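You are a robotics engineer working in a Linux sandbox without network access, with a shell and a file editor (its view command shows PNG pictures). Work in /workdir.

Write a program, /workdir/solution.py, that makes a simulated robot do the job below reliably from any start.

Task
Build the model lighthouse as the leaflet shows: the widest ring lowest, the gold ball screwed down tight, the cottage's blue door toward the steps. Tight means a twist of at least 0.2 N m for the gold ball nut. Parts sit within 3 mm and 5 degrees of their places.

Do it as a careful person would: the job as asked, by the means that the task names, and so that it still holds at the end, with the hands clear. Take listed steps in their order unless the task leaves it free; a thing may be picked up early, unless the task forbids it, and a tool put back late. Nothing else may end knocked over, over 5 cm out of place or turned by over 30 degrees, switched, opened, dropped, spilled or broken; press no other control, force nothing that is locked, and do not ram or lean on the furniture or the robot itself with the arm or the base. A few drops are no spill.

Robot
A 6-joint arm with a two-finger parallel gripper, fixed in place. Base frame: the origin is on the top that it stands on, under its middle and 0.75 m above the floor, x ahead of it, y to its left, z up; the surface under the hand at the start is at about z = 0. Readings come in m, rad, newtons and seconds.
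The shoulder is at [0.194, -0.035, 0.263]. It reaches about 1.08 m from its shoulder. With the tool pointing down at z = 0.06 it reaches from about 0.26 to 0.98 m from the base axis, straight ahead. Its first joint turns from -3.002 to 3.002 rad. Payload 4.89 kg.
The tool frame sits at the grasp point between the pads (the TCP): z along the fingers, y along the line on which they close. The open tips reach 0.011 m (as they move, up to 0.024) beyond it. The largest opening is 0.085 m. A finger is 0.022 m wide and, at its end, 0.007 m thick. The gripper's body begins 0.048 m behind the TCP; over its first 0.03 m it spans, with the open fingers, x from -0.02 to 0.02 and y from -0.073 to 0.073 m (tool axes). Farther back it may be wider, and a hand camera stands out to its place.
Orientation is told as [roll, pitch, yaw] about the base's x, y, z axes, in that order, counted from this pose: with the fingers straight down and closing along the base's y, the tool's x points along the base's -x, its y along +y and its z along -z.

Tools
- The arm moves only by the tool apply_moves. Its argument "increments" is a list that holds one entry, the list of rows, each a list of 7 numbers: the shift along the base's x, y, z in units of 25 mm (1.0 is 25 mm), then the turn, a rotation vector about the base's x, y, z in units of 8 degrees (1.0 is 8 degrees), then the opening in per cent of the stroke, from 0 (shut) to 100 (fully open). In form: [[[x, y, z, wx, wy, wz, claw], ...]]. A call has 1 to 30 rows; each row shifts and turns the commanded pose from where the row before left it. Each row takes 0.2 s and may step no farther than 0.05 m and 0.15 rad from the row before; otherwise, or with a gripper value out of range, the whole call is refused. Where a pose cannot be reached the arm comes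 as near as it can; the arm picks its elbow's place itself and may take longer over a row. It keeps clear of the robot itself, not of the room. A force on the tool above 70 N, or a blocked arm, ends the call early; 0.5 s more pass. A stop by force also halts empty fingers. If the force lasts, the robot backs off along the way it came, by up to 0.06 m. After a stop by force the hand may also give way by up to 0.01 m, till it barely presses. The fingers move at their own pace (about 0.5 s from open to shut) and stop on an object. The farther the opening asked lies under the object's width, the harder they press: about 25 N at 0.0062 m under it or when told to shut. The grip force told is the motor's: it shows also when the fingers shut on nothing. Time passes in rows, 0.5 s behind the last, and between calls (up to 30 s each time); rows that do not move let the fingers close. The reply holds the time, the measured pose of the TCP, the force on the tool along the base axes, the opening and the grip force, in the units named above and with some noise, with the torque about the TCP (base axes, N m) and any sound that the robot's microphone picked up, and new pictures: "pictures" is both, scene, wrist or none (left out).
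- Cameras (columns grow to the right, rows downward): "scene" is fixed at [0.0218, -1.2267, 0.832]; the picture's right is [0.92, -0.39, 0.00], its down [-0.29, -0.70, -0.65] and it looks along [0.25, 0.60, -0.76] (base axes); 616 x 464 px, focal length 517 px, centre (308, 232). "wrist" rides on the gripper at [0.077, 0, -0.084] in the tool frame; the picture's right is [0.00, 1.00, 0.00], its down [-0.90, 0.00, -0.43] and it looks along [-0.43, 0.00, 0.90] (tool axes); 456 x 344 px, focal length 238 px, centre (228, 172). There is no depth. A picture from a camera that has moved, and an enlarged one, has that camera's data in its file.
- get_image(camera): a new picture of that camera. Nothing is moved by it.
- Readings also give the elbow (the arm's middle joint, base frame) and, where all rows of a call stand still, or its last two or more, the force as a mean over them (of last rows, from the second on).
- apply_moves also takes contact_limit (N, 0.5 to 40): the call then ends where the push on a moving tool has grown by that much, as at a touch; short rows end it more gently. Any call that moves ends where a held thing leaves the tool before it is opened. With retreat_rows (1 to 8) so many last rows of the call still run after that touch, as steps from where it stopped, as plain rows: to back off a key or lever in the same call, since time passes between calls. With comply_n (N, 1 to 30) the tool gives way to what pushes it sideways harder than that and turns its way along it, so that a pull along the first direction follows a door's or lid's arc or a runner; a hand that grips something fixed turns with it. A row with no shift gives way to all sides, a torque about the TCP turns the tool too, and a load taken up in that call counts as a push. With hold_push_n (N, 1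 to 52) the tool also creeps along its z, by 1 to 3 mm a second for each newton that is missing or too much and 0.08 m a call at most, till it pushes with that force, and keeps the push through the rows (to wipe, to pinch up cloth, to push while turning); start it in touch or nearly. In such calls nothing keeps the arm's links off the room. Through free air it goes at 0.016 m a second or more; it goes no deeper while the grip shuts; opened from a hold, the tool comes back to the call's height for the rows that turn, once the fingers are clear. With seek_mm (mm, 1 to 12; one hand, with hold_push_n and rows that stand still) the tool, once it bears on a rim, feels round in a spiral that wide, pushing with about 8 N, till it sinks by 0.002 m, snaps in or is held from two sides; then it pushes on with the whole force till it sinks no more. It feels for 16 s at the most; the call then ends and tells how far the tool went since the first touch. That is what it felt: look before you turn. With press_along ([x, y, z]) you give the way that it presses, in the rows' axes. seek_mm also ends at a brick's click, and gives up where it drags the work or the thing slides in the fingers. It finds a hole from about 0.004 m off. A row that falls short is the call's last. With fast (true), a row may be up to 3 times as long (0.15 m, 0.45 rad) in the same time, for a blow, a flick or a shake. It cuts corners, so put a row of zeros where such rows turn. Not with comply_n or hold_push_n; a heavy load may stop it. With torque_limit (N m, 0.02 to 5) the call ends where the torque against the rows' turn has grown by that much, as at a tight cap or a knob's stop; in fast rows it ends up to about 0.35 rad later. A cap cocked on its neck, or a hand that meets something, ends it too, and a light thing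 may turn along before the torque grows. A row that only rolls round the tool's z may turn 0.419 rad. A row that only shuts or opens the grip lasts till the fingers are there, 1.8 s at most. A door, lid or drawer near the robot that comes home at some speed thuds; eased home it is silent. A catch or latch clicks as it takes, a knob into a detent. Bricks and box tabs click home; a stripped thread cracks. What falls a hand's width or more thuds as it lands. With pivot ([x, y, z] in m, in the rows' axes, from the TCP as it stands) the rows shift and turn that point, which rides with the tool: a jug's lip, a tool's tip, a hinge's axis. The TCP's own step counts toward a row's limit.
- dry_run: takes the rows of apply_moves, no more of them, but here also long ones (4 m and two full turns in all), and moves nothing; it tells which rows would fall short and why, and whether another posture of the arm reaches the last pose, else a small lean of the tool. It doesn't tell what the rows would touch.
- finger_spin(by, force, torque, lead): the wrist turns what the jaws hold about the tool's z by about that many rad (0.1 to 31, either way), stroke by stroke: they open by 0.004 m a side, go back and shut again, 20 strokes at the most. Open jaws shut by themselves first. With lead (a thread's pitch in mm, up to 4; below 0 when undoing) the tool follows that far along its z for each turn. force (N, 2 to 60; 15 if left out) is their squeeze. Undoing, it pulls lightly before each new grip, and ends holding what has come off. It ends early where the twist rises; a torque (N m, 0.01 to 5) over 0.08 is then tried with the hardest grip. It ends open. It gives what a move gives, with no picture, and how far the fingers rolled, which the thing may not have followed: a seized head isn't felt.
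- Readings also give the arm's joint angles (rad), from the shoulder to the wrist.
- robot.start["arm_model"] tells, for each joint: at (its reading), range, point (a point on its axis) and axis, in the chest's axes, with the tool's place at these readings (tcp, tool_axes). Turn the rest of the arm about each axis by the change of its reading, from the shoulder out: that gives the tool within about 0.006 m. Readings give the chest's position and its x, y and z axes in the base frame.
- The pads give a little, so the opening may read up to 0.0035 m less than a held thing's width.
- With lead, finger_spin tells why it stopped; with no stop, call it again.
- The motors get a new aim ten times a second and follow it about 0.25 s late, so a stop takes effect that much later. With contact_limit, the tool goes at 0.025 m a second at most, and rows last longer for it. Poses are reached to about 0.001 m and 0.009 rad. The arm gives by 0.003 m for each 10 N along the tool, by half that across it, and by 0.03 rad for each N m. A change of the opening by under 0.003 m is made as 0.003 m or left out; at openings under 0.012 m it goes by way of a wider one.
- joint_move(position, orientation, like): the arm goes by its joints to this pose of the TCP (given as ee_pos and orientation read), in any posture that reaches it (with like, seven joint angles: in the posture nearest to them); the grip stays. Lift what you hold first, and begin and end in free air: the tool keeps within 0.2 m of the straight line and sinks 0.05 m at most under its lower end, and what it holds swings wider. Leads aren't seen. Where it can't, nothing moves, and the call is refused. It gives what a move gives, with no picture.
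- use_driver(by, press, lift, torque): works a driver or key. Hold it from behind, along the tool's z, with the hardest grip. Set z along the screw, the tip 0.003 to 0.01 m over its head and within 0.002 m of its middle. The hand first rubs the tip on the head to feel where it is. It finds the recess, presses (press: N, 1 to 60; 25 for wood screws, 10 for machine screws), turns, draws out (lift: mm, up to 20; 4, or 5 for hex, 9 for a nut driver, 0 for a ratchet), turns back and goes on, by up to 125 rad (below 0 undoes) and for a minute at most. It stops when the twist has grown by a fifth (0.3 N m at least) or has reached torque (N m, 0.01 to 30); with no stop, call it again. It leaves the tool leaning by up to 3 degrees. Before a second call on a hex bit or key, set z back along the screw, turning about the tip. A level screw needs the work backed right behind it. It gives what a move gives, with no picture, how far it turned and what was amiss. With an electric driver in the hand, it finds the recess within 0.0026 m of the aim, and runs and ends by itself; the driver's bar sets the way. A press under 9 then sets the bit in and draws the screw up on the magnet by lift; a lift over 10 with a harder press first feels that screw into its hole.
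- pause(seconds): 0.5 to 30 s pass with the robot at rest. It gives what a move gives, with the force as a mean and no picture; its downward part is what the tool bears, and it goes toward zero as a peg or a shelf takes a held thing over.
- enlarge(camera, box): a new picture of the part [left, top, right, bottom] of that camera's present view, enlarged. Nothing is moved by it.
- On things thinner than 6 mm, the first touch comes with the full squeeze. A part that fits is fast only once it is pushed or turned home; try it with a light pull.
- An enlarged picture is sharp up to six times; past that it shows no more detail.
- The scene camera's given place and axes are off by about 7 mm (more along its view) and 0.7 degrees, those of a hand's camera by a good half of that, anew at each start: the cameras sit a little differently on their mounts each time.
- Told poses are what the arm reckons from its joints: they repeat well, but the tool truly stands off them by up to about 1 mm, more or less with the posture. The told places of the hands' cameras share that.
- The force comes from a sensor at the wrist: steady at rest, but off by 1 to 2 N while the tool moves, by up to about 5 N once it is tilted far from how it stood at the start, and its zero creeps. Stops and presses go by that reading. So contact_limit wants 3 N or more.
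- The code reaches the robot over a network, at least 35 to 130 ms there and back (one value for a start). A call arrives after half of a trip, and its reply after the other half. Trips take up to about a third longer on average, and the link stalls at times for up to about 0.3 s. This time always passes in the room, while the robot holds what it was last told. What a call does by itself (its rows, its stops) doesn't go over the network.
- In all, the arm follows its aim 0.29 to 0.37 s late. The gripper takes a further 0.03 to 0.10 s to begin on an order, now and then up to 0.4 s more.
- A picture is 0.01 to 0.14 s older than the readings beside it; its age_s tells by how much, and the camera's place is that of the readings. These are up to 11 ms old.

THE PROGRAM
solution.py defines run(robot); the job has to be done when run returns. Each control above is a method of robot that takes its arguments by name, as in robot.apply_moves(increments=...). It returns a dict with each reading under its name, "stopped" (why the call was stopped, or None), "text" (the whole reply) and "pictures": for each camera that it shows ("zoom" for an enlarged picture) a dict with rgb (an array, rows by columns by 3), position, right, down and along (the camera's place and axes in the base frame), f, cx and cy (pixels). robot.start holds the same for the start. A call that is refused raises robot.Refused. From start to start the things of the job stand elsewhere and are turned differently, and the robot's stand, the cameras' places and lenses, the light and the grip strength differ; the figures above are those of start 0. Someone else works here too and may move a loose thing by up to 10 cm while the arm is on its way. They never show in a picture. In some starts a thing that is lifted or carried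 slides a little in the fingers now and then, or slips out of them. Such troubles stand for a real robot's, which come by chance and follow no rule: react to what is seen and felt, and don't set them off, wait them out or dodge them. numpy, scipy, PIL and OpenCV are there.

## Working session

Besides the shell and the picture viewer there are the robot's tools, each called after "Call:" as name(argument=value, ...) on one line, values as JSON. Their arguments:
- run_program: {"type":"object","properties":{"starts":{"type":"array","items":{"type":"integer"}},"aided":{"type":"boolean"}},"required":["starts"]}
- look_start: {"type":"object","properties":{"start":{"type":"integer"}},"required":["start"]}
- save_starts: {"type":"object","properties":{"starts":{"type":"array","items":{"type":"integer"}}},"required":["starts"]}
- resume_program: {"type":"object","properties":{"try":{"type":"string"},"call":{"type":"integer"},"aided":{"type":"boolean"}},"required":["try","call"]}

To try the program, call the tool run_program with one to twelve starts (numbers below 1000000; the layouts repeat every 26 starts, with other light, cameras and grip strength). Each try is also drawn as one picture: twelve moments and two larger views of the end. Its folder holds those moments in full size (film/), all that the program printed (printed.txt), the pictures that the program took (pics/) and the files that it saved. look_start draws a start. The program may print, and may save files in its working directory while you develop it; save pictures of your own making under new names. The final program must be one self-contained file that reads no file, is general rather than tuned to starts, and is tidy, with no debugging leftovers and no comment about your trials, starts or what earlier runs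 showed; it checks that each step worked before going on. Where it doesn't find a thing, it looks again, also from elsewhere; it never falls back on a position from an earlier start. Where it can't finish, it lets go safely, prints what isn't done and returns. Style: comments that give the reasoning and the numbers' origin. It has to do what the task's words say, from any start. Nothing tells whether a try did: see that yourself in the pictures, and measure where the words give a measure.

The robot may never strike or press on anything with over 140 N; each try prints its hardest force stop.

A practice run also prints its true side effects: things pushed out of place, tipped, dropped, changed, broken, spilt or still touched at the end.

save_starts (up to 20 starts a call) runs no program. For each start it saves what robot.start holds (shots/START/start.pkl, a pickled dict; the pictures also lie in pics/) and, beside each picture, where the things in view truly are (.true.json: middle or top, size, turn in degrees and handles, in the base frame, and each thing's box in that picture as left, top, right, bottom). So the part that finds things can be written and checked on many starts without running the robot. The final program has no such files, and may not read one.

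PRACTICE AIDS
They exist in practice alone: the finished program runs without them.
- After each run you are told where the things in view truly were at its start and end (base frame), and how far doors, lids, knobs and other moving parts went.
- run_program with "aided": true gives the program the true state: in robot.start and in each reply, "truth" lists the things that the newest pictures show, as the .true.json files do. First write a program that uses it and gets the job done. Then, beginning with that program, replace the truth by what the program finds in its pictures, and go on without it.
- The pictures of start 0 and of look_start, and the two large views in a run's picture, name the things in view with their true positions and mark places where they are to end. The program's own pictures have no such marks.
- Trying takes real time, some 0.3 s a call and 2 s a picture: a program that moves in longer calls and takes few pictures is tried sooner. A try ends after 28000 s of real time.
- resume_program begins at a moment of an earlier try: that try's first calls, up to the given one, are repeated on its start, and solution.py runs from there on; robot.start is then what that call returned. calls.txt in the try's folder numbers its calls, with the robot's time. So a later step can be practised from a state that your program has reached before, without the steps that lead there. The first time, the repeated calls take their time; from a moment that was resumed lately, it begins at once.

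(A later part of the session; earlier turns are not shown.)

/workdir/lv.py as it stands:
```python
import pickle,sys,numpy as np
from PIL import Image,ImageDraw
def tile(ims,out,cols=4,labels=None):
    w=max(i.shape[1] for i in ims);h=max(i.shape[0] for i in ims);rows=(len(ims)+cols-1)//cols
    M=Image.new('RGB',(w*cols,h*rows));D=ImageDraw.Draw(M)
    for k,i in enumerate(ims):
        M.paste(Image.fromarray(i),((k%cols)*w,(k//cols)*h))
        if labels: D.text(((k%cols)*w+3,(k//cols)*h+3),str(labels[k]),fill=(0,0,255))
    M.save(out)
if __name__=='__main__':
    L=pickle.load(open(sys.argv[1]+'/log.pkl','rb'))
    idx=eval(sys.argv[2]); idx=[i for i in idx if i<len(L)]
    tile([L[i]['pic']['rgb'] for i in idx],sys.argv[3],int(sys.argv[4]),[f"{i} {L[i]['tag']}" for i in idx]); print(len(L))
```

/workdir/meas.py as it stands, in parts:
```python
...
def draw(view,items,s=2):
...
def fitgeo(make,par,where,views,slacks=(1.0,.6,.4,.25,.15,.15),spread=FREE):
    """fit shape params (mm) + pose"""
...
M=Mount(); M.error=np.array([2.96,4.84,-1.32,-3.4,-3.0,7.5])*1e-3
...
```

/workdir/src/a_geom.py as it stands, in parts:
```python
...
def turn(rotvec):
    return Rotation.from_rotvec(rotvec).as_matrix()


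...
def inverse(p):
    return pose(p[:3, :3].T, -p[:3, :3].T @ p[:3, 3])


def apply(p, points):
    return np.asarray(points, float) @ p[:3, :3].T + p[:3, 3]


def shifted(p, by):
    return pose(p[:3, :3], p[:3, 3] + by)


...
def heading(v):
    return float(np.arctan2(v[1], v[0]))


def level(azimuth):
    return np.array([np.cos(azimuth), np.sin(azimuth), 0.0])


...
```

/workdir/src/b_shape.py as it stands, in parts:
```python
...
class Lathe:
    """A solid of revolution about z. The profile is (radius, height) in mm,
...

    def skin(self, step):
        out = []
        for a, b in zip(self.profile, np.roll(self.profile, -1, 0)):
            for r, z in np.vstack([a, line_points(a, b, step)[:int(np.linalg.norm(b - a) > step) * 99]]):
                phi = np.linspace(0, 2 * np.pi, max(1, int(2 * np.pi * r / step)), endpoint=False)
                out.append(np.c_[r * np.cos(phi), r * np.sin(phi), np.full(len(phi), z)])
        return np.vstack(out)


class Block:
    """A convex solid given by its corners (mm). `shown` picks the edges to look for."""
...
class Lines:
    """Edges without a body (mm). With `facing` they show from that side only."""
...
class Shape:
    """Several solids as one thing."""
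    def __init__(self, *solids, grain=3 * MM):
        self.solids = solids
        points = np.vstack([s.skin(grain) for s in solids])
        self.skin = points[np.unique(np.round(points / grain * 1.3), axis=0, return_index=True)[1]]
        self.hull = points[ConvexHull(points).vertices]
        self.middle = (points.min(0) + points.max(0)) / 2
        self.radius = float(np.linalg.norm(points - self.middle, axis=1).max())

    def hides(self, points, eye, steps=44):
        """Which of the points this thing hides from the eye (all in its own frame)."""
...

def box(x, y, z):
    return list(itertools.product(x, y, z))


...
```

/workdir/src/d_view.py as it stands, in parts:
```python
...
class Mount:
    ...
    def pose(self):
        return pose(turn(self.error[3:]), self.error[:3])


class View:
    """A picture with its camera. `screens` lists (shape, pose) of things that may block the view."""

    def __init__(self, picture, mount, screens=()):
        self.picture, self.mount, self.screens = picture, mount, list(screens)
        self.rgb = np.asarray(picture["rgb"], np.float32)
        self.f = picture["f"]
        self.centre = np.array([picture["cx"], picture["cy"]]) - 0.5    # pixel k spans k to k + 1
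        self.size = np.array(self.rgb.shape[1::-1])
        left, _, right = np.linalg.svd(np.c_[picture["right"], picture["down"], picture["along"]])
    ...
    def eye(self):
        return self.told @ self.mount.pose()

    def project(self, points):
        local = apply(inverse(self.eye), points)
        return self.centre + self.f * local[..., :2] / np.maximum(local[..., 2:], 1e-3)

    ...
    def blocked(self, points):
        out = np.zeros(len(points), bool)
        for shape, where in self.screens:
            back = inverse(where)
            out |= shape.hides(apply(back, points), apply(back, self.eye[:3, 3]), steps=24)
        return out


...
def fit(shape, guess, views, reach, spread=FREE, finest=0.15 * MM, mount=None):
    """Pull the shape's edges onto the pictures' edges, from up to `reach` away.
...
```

View /workdir/v/a.png

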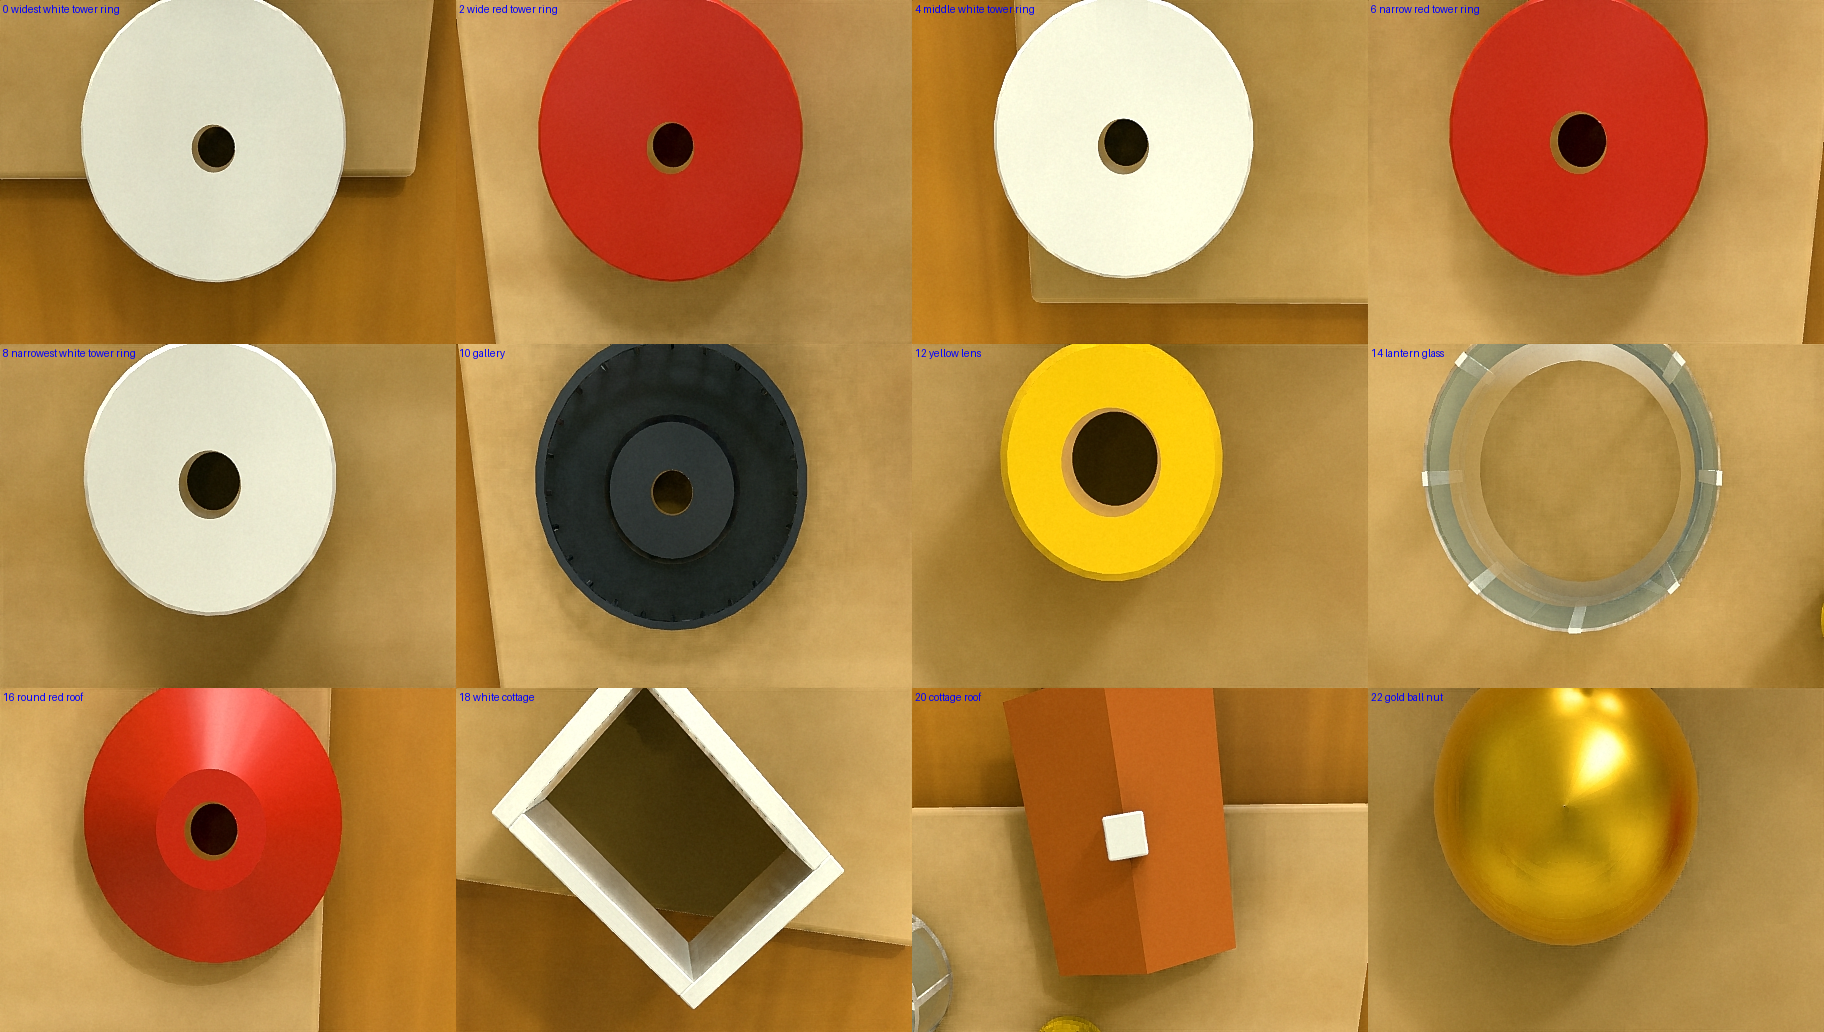

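View /workdir/v/b.png

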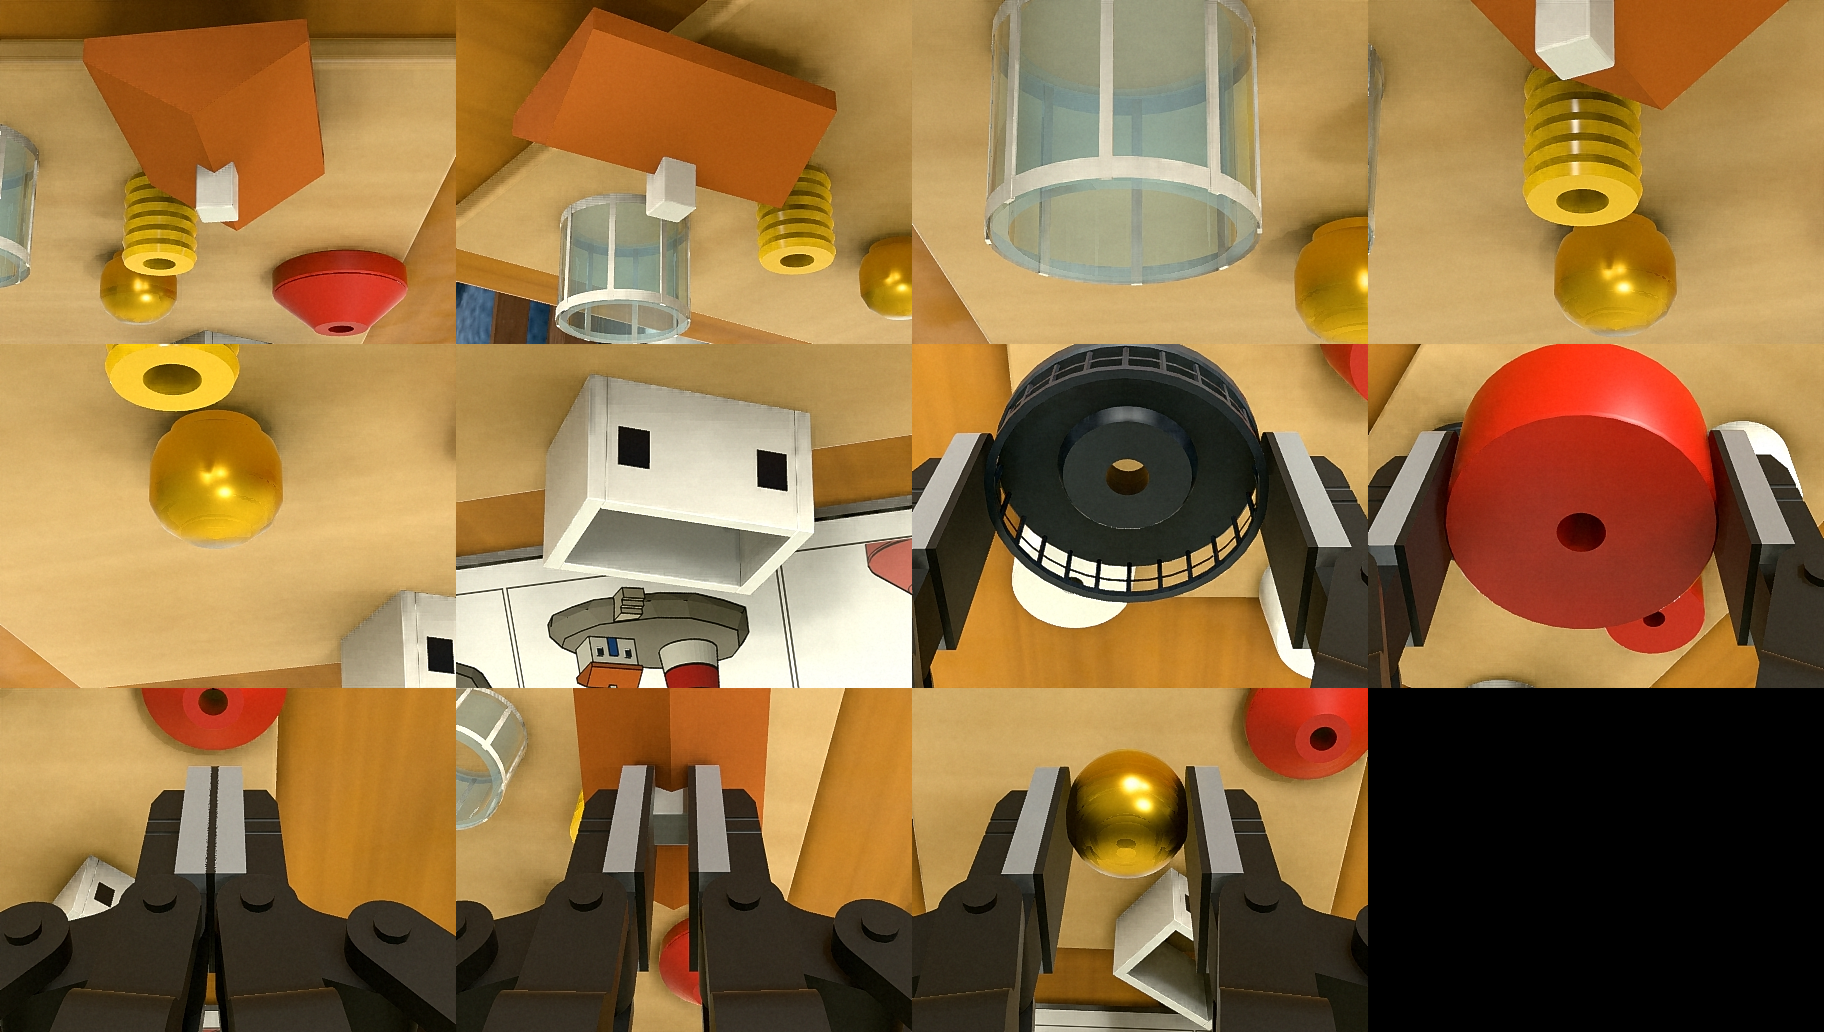

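```bash
cd /workdir; python3 - <<'E'
import re
s=open('src/b_shape.py').read()
s=s.replace('''def box(x, y, z):''','''class Hull:
    """A convex stand-in for a thing, for clearances and for what it hides."""

    # 16 directions round the axis at three heights, and the poles: within 2 % on a cylinder.
    SIDES = np.array([np.cos(e) * level(a) + np.sin(e) * UP for a in np.arange(16) * np.pi / 8
                      for e in (-np.pi / 4, 0, np.pi / 4)] + [UP, -UP])

    def __init__(self, normals, limits, middle, radius):
        self.normals, self.limits, self.middle, self.radius = normals, limits, middle, radius

    @classmethod
    def around(cls, points, sides=SIDES):
        middle = (points.min(0) + points.max(0)) / 2
        return cls(sides, (points @ sides.T).max(0), middle, np.linalg.norm(points - middle, axis=1).max())

    def at(self, where):
        normals = self.normals @ where[:3, :3].T
        return Hull(normals, self.limits + normals @ where[:3, 3], apply(where, self.middle), self.radius)

    def distance(self, points):
        return (points @ self.normals.T - self.limits).max(-1)

    def cuts(self, points, eye, margin=0.0):
        """Which sight lines from these points to the eye pass through it."""
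        room = self.limits + margin - points @ self.normals.T
        rate = (eye - points) @ self.normals.T
        share = room / np.where(np.abs(rate) < 1e-12, 1e-12, rate)
        enters = np.where(rate < 0, share, 0).max(1)
        leaves = np.where(rate >= 0, share, 1).min(1)
        return np.maximum(enters, 0) < np.minimum(leaves, 1)


def box(x, y, z):''')
s=s.replace('''    def skin(self, step):
        out = [self.corners]
''','''    def hull(self):
        return Hull.around(self.corners, self.planes[:, :3])

    def skin(self, step):
        out = [self.corners]
''')
s=s.replace('''        self.hull = points[ConvexHull(points).vertices]
''','''        self.outer = points[ConvexHull(points).vertices]
        self.hull = Hull.around(self.outer)
''')
open('src/b_shape.py','w').write(s)
s=open('src/d_view.py').read()
s=s.replace('''`screens` lists (shape, pose) of things that may block the view."""''','''`screens` are the hulls of things that may block the view."""''')
s=s.replace('''        for shape, where in self.screens:
            back = inverse(where)
            out |= shape.hides(apply(back, points), apply(back, self.eye[:3, 3]), steps=24)
''','''        for hull in self.screens:
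            out |= hull.cuts(points, self.eye[:3, 3], 0.5 * MM)
''')
open('src/d_view.py','w').write(s)
E
cat > m7.py <<'E'
from meas import *
t=[x for l in L5 if l['truth'] for x in l['truth'] if 'rock' in x['name']][0]
M.error=np.array([3.2,4.8,-0.8,-3.4,-4.2,4.3])*1e-3
W=pose(turn([0,0,t['yaw']*DEG]),[*t['centre'][:2],0]); W=W@pose(None,[-0.044,0.0176,0])
TOP=[(-52,7.5),(-13,46.3),(20,49),(88,42.8),(138.8,12.5),(143.8,-11.3),(117.8,-53.8),(60.6,-78),(32.5,-80.6),(-32,-58.4),(-51,-14.4)]
def plinth(px,py,a,b,h,c): return Block(box((px-a,px+a),(py-b,py+b),(h,))+box((px-a-c,px+a+c),(py-b-c,py+b+c),(20,h-1.5)),shown=lambda p,q:min(p[2],q[2])>h-0.1)
def steps(x0,x1,y0,h): return Block(box((x0,x1),(y0,-55),(0,h)),shown=lambda p,q:min(p[2],q[2])>h-.1)
def rod(r,rt,h,c): return Lathe([(0,24),(r,24),(r,h-c),(rt,h),(0,h)],step=3*MM,crease=60*DEG)
def make(px,py,a,b,h,x0,x1,y0,hs,rt,ht,c):
    return Shape(plinth(px,py,a,b,h,0.8),steps(x0,x1,y0,hs),rod(4,rt,ht,c),Block([(x,y,z) for x,y in TOP for z in(0,24)],shown=lambda p,q:False))
vs=[V5[i] for i in (15,16,17,19,20,21,23,24,25,26,28,30)]
sp=np.array([.01,.01,.00003,1e-5,1e-5,.1])
par=[95,-1,20.9,13.75,31,82.2,106,-81,24,3.03,223,2.5]
F=fit(make(*par),W,vs,2*MM,sp,mount=M); print(F.score,M.error*1e3)
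for it in range(2):
  par,F=fitgeo(make,par,F.pose,vs,(.6,.4,.3,.2,.15,.15),sp); print(np.round(par,2),F.score,np.round(F.shifts*1e3,1).tolist())
  F=fit(make(*par),F.pose,vs,.5*MM,sp,mount=M); print(F.score,M.error*1e3, (inverse(W)@F.pose)[:3,3]*1e3, heading(F.pose[:3,0])/DEG)
tile([draw(v,[(make(*par),shifted(F.pose,s))],1) for v,s in zip(vs,F.shifts)],'v/a.png',4)
pickle.dump(F.pose,open('v/rockpose.pkl','wb'))
E
python3 m7.py
```

```text
0.6678493785362581 [ 3.62475458  4.59321212 -1.79910907 -4.04745178 -5.83894166  4.54200269]
[ 94.86  -0.78  20.9   13.79  30.95  82.56 106.47 -80.35  23.24   3.03
 222.08   2.81] 0.6993752491814588 [[0.0, 0.1, -0.3], [-0.0, 0.2, -0.5], [0.3, -0.2, 0.5], [-0.1, 0.2, -0.2], [-0.1, 0.3, -0.3], [-0.0, 0.3, -0.1], [0.0, -0.2, -0.3], [-0.2, 0.1, 0.8], [-0.1, -0.3, 0.3], [-0.1, 0.1, -0.0], [0.2, -0.1, 0.5], [0.0, -0.3, 0.4]]
0.7084087429265516 [ 3.23920693  4.33725722 -1.99102754 -3.7329943  -4.63574508  4.00450295] [-0.03473597 -0.18486019  0.06368309] 102.66925663113372
[ 94.99  -0.7   20.9   13.8   30.68  82.7  106.65 -80.35  22.88   3.04
 222.     2.68] 0.7093049538683552 [[-0.1, 0.2, -0.2], [-0.1, 0.3, -0.4], [0.2, -0.2, 0.4], [-0.0, -0.0, -0.2], [-0.0, 0.1, -0.3], [0.0, 0.1, 0.0], [0.1, 0.1, -0.4], [0.0, 0.4, 0.6], [0.0, -0.5, 0.6], [-0.3, 0.0, -0.1], [0.3, -0.1, 0.3], [-0.1, -0.2, 0.1]]
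0.7098293525930406 [ 3.09252409  4.28653308 -2.04193715 -3.60611608 -4.19712754  3.64614448] [-0.13988899 -0.1931888   0.04981748] 102.66642401868496
```

View /workdir/v/a.png

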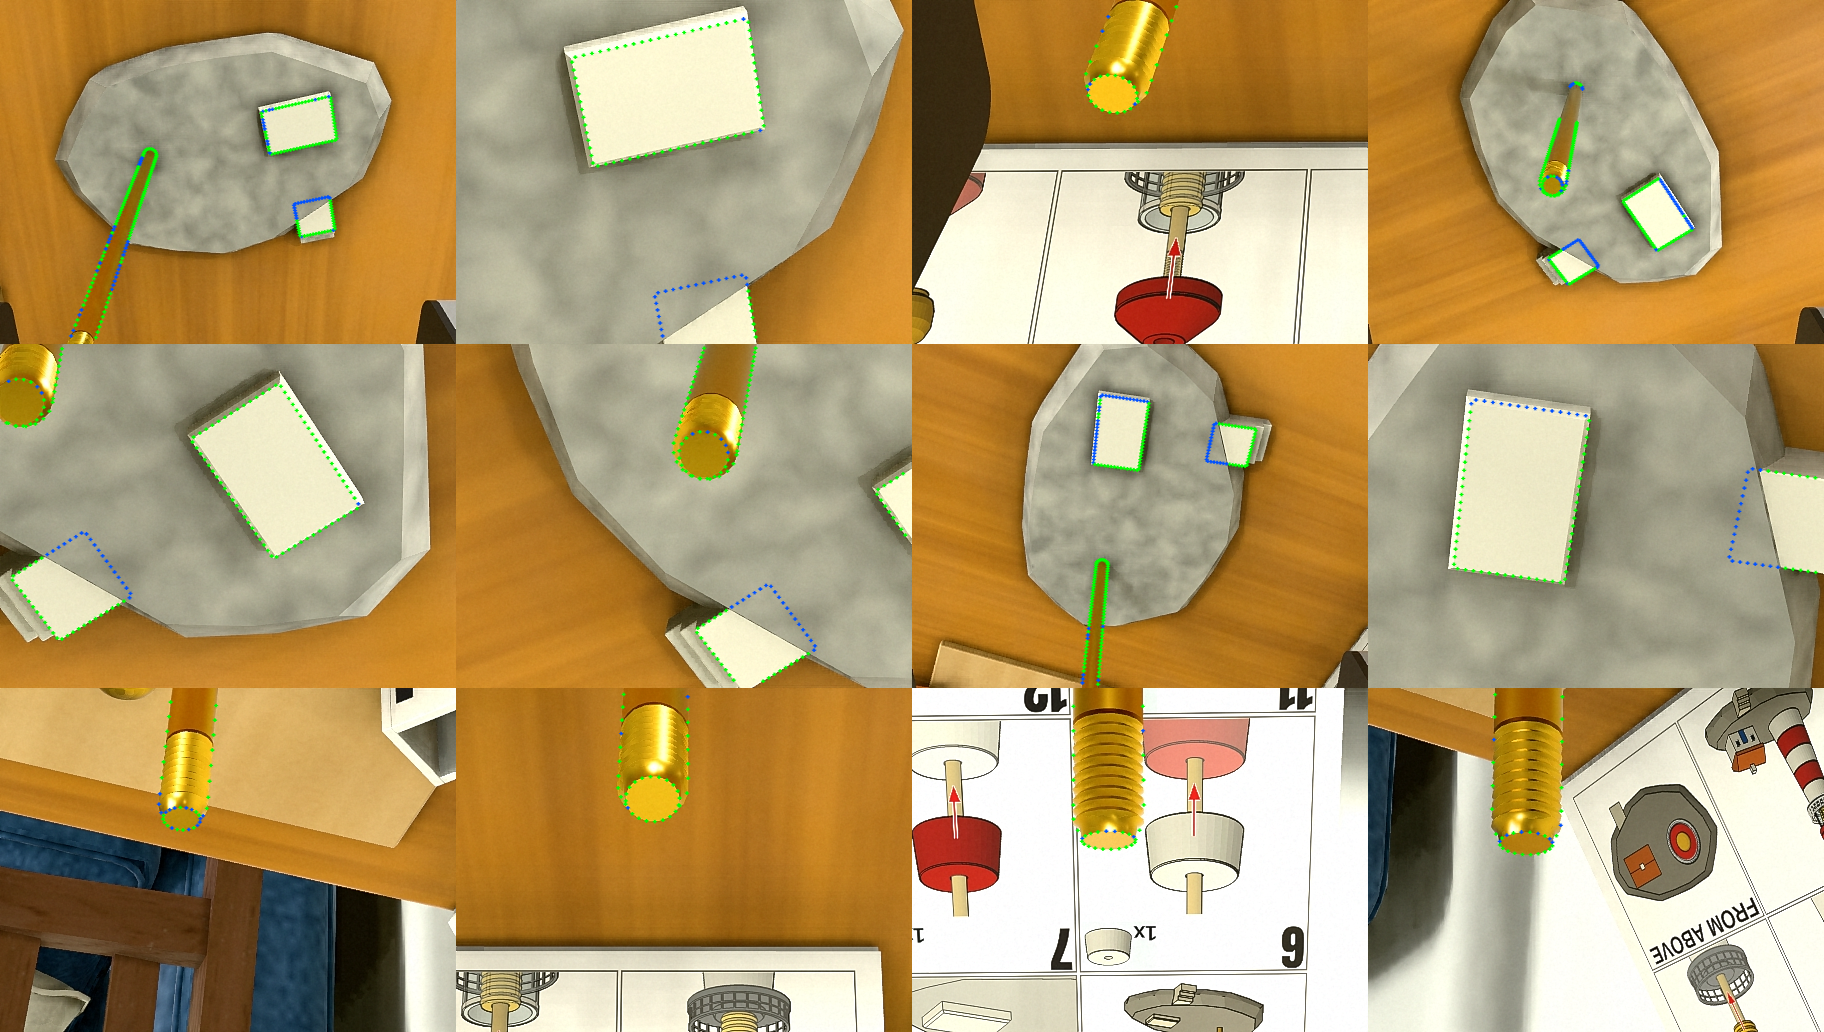

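```bash
cd /workdir; cat > m8.py <<'E'
from meas import *
W=pickle.load(open('v/rockpose.pkl','rb')); M.error=np.array([3.2,4.5,-1.2,-3.6,-4.2,4.0])*1e-3
TOP=[(-52,7.5),(-13,46.3),(20,49),(88,42.8),(138.8,12.5),(143.8,-11.3),(117.8,-53.8),(60.6,-78),(32.5,-80.6),(-32,-58.4),(-51,-14.4)]
def make(px,py,a,b,h,c,x0,x1,y0,hs):
    pl=Block(box((px-a,px+a),(py-b,py+b),(h,))+box((px-a-c,px+a+c),(py-b-c,py+b+c),(24,)),step=1.5*MM,shown=lambda p,q:abs(p[2]-q[2])<.1)
    return Shape(pl,Lines([((x0,-70,hs),(x0,y0,hs)),((x0,y0,hs),(x1,y0,hs)),((x1,y0,hs),(x1,-61,hs))]),Lathe([(0,24),(4,24),(4,220.2),(3.03,222.9),(0,222.9)],step=3*MM,crease=60*DEG))
vs=[V5[i] for i in (15,16,17,19,20,21,23,24,25,26,28,30)]
sp=np.array([.01,.01,.0005,1e-5,1e-5,.1])
par=[95,-.7,20.9,13.8,31.5,.8,82.7,106.6,-80.4,23.8]
F=fit(make(*par),W,vs,1*MM,sp,mount=M); print(F.score,M.error*1e3)
for it in range(2):
  par,F=fitgeo(make,par,F.pose,vs,(.5,.3,.2,.15,.15),sp); print(np.round(par,2),F.score)
  F=fit(make(*par),F.pose,vs,.5*MM,sp,mount=M); print(F.score,M.error*1e3, (inverse(W)@F.pose)[:3,3]*1e3, heading(F.pose[:3,0])/DEG)
ims=[draw(vs[k],[(make(*par),shifted(F.pose,F.shifts[k]))],1.4) for k in (1,4,7)]
# outline: bottom vertices by triangulation of the rectified pictures
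S=3.2
def rect(i,px,py,z): return V5[i].project(apply(W0,[(px/S-80)*MM,(80-py/S)*MM,z]))
FOOT=[(-66,4),(-64,-17),(-41,-62),(34,-89),(100,-66),(131,-56),(154.5,-7),(147,19),(92,50),(24,56.6),(-15,53.5),(-27,49)]
body=Shape(Block([(x,y,24) for x,y in TOP]+[(x,y,0) for x,y in FOOT],step=4*MM))
ims+=[draw(V5[i],[(body,F.pose)],1.4) for i in (15,19,23)]
tile(ims,'v/a.png',3)
E
python3 m8.py
```

```text
0.7139852333277655 [ 3.15965988  4.6039907  -2.33281272 -3.57444186 -4.35880536  5.10316034]
[ 95.09  -0.54  20.85  13.74  31.42   1.14  82.8  106.8  -80.36  23.38] 0.7438779131922504
0.7429619014645932 [ 2.91962854  4.52146743 -2.34167867 -3.12284218 -3.40159981  4.11067505] [-0.0395719   0.03327852 -0.54945225] 102.67188285039188
[ 95.15  -0.52  20.83  13.75  31.11   1.19  82.89 106.92 -80.36  22.96] 0.7467023695687413
0.7466424824995515 [ 2.79576698  4.46366877 -2.3004937  -2.85091905 -3.12631767  3.73630654] [-0.14912976  0.05015599 -0.6778091 ] 102.67940398615116
```

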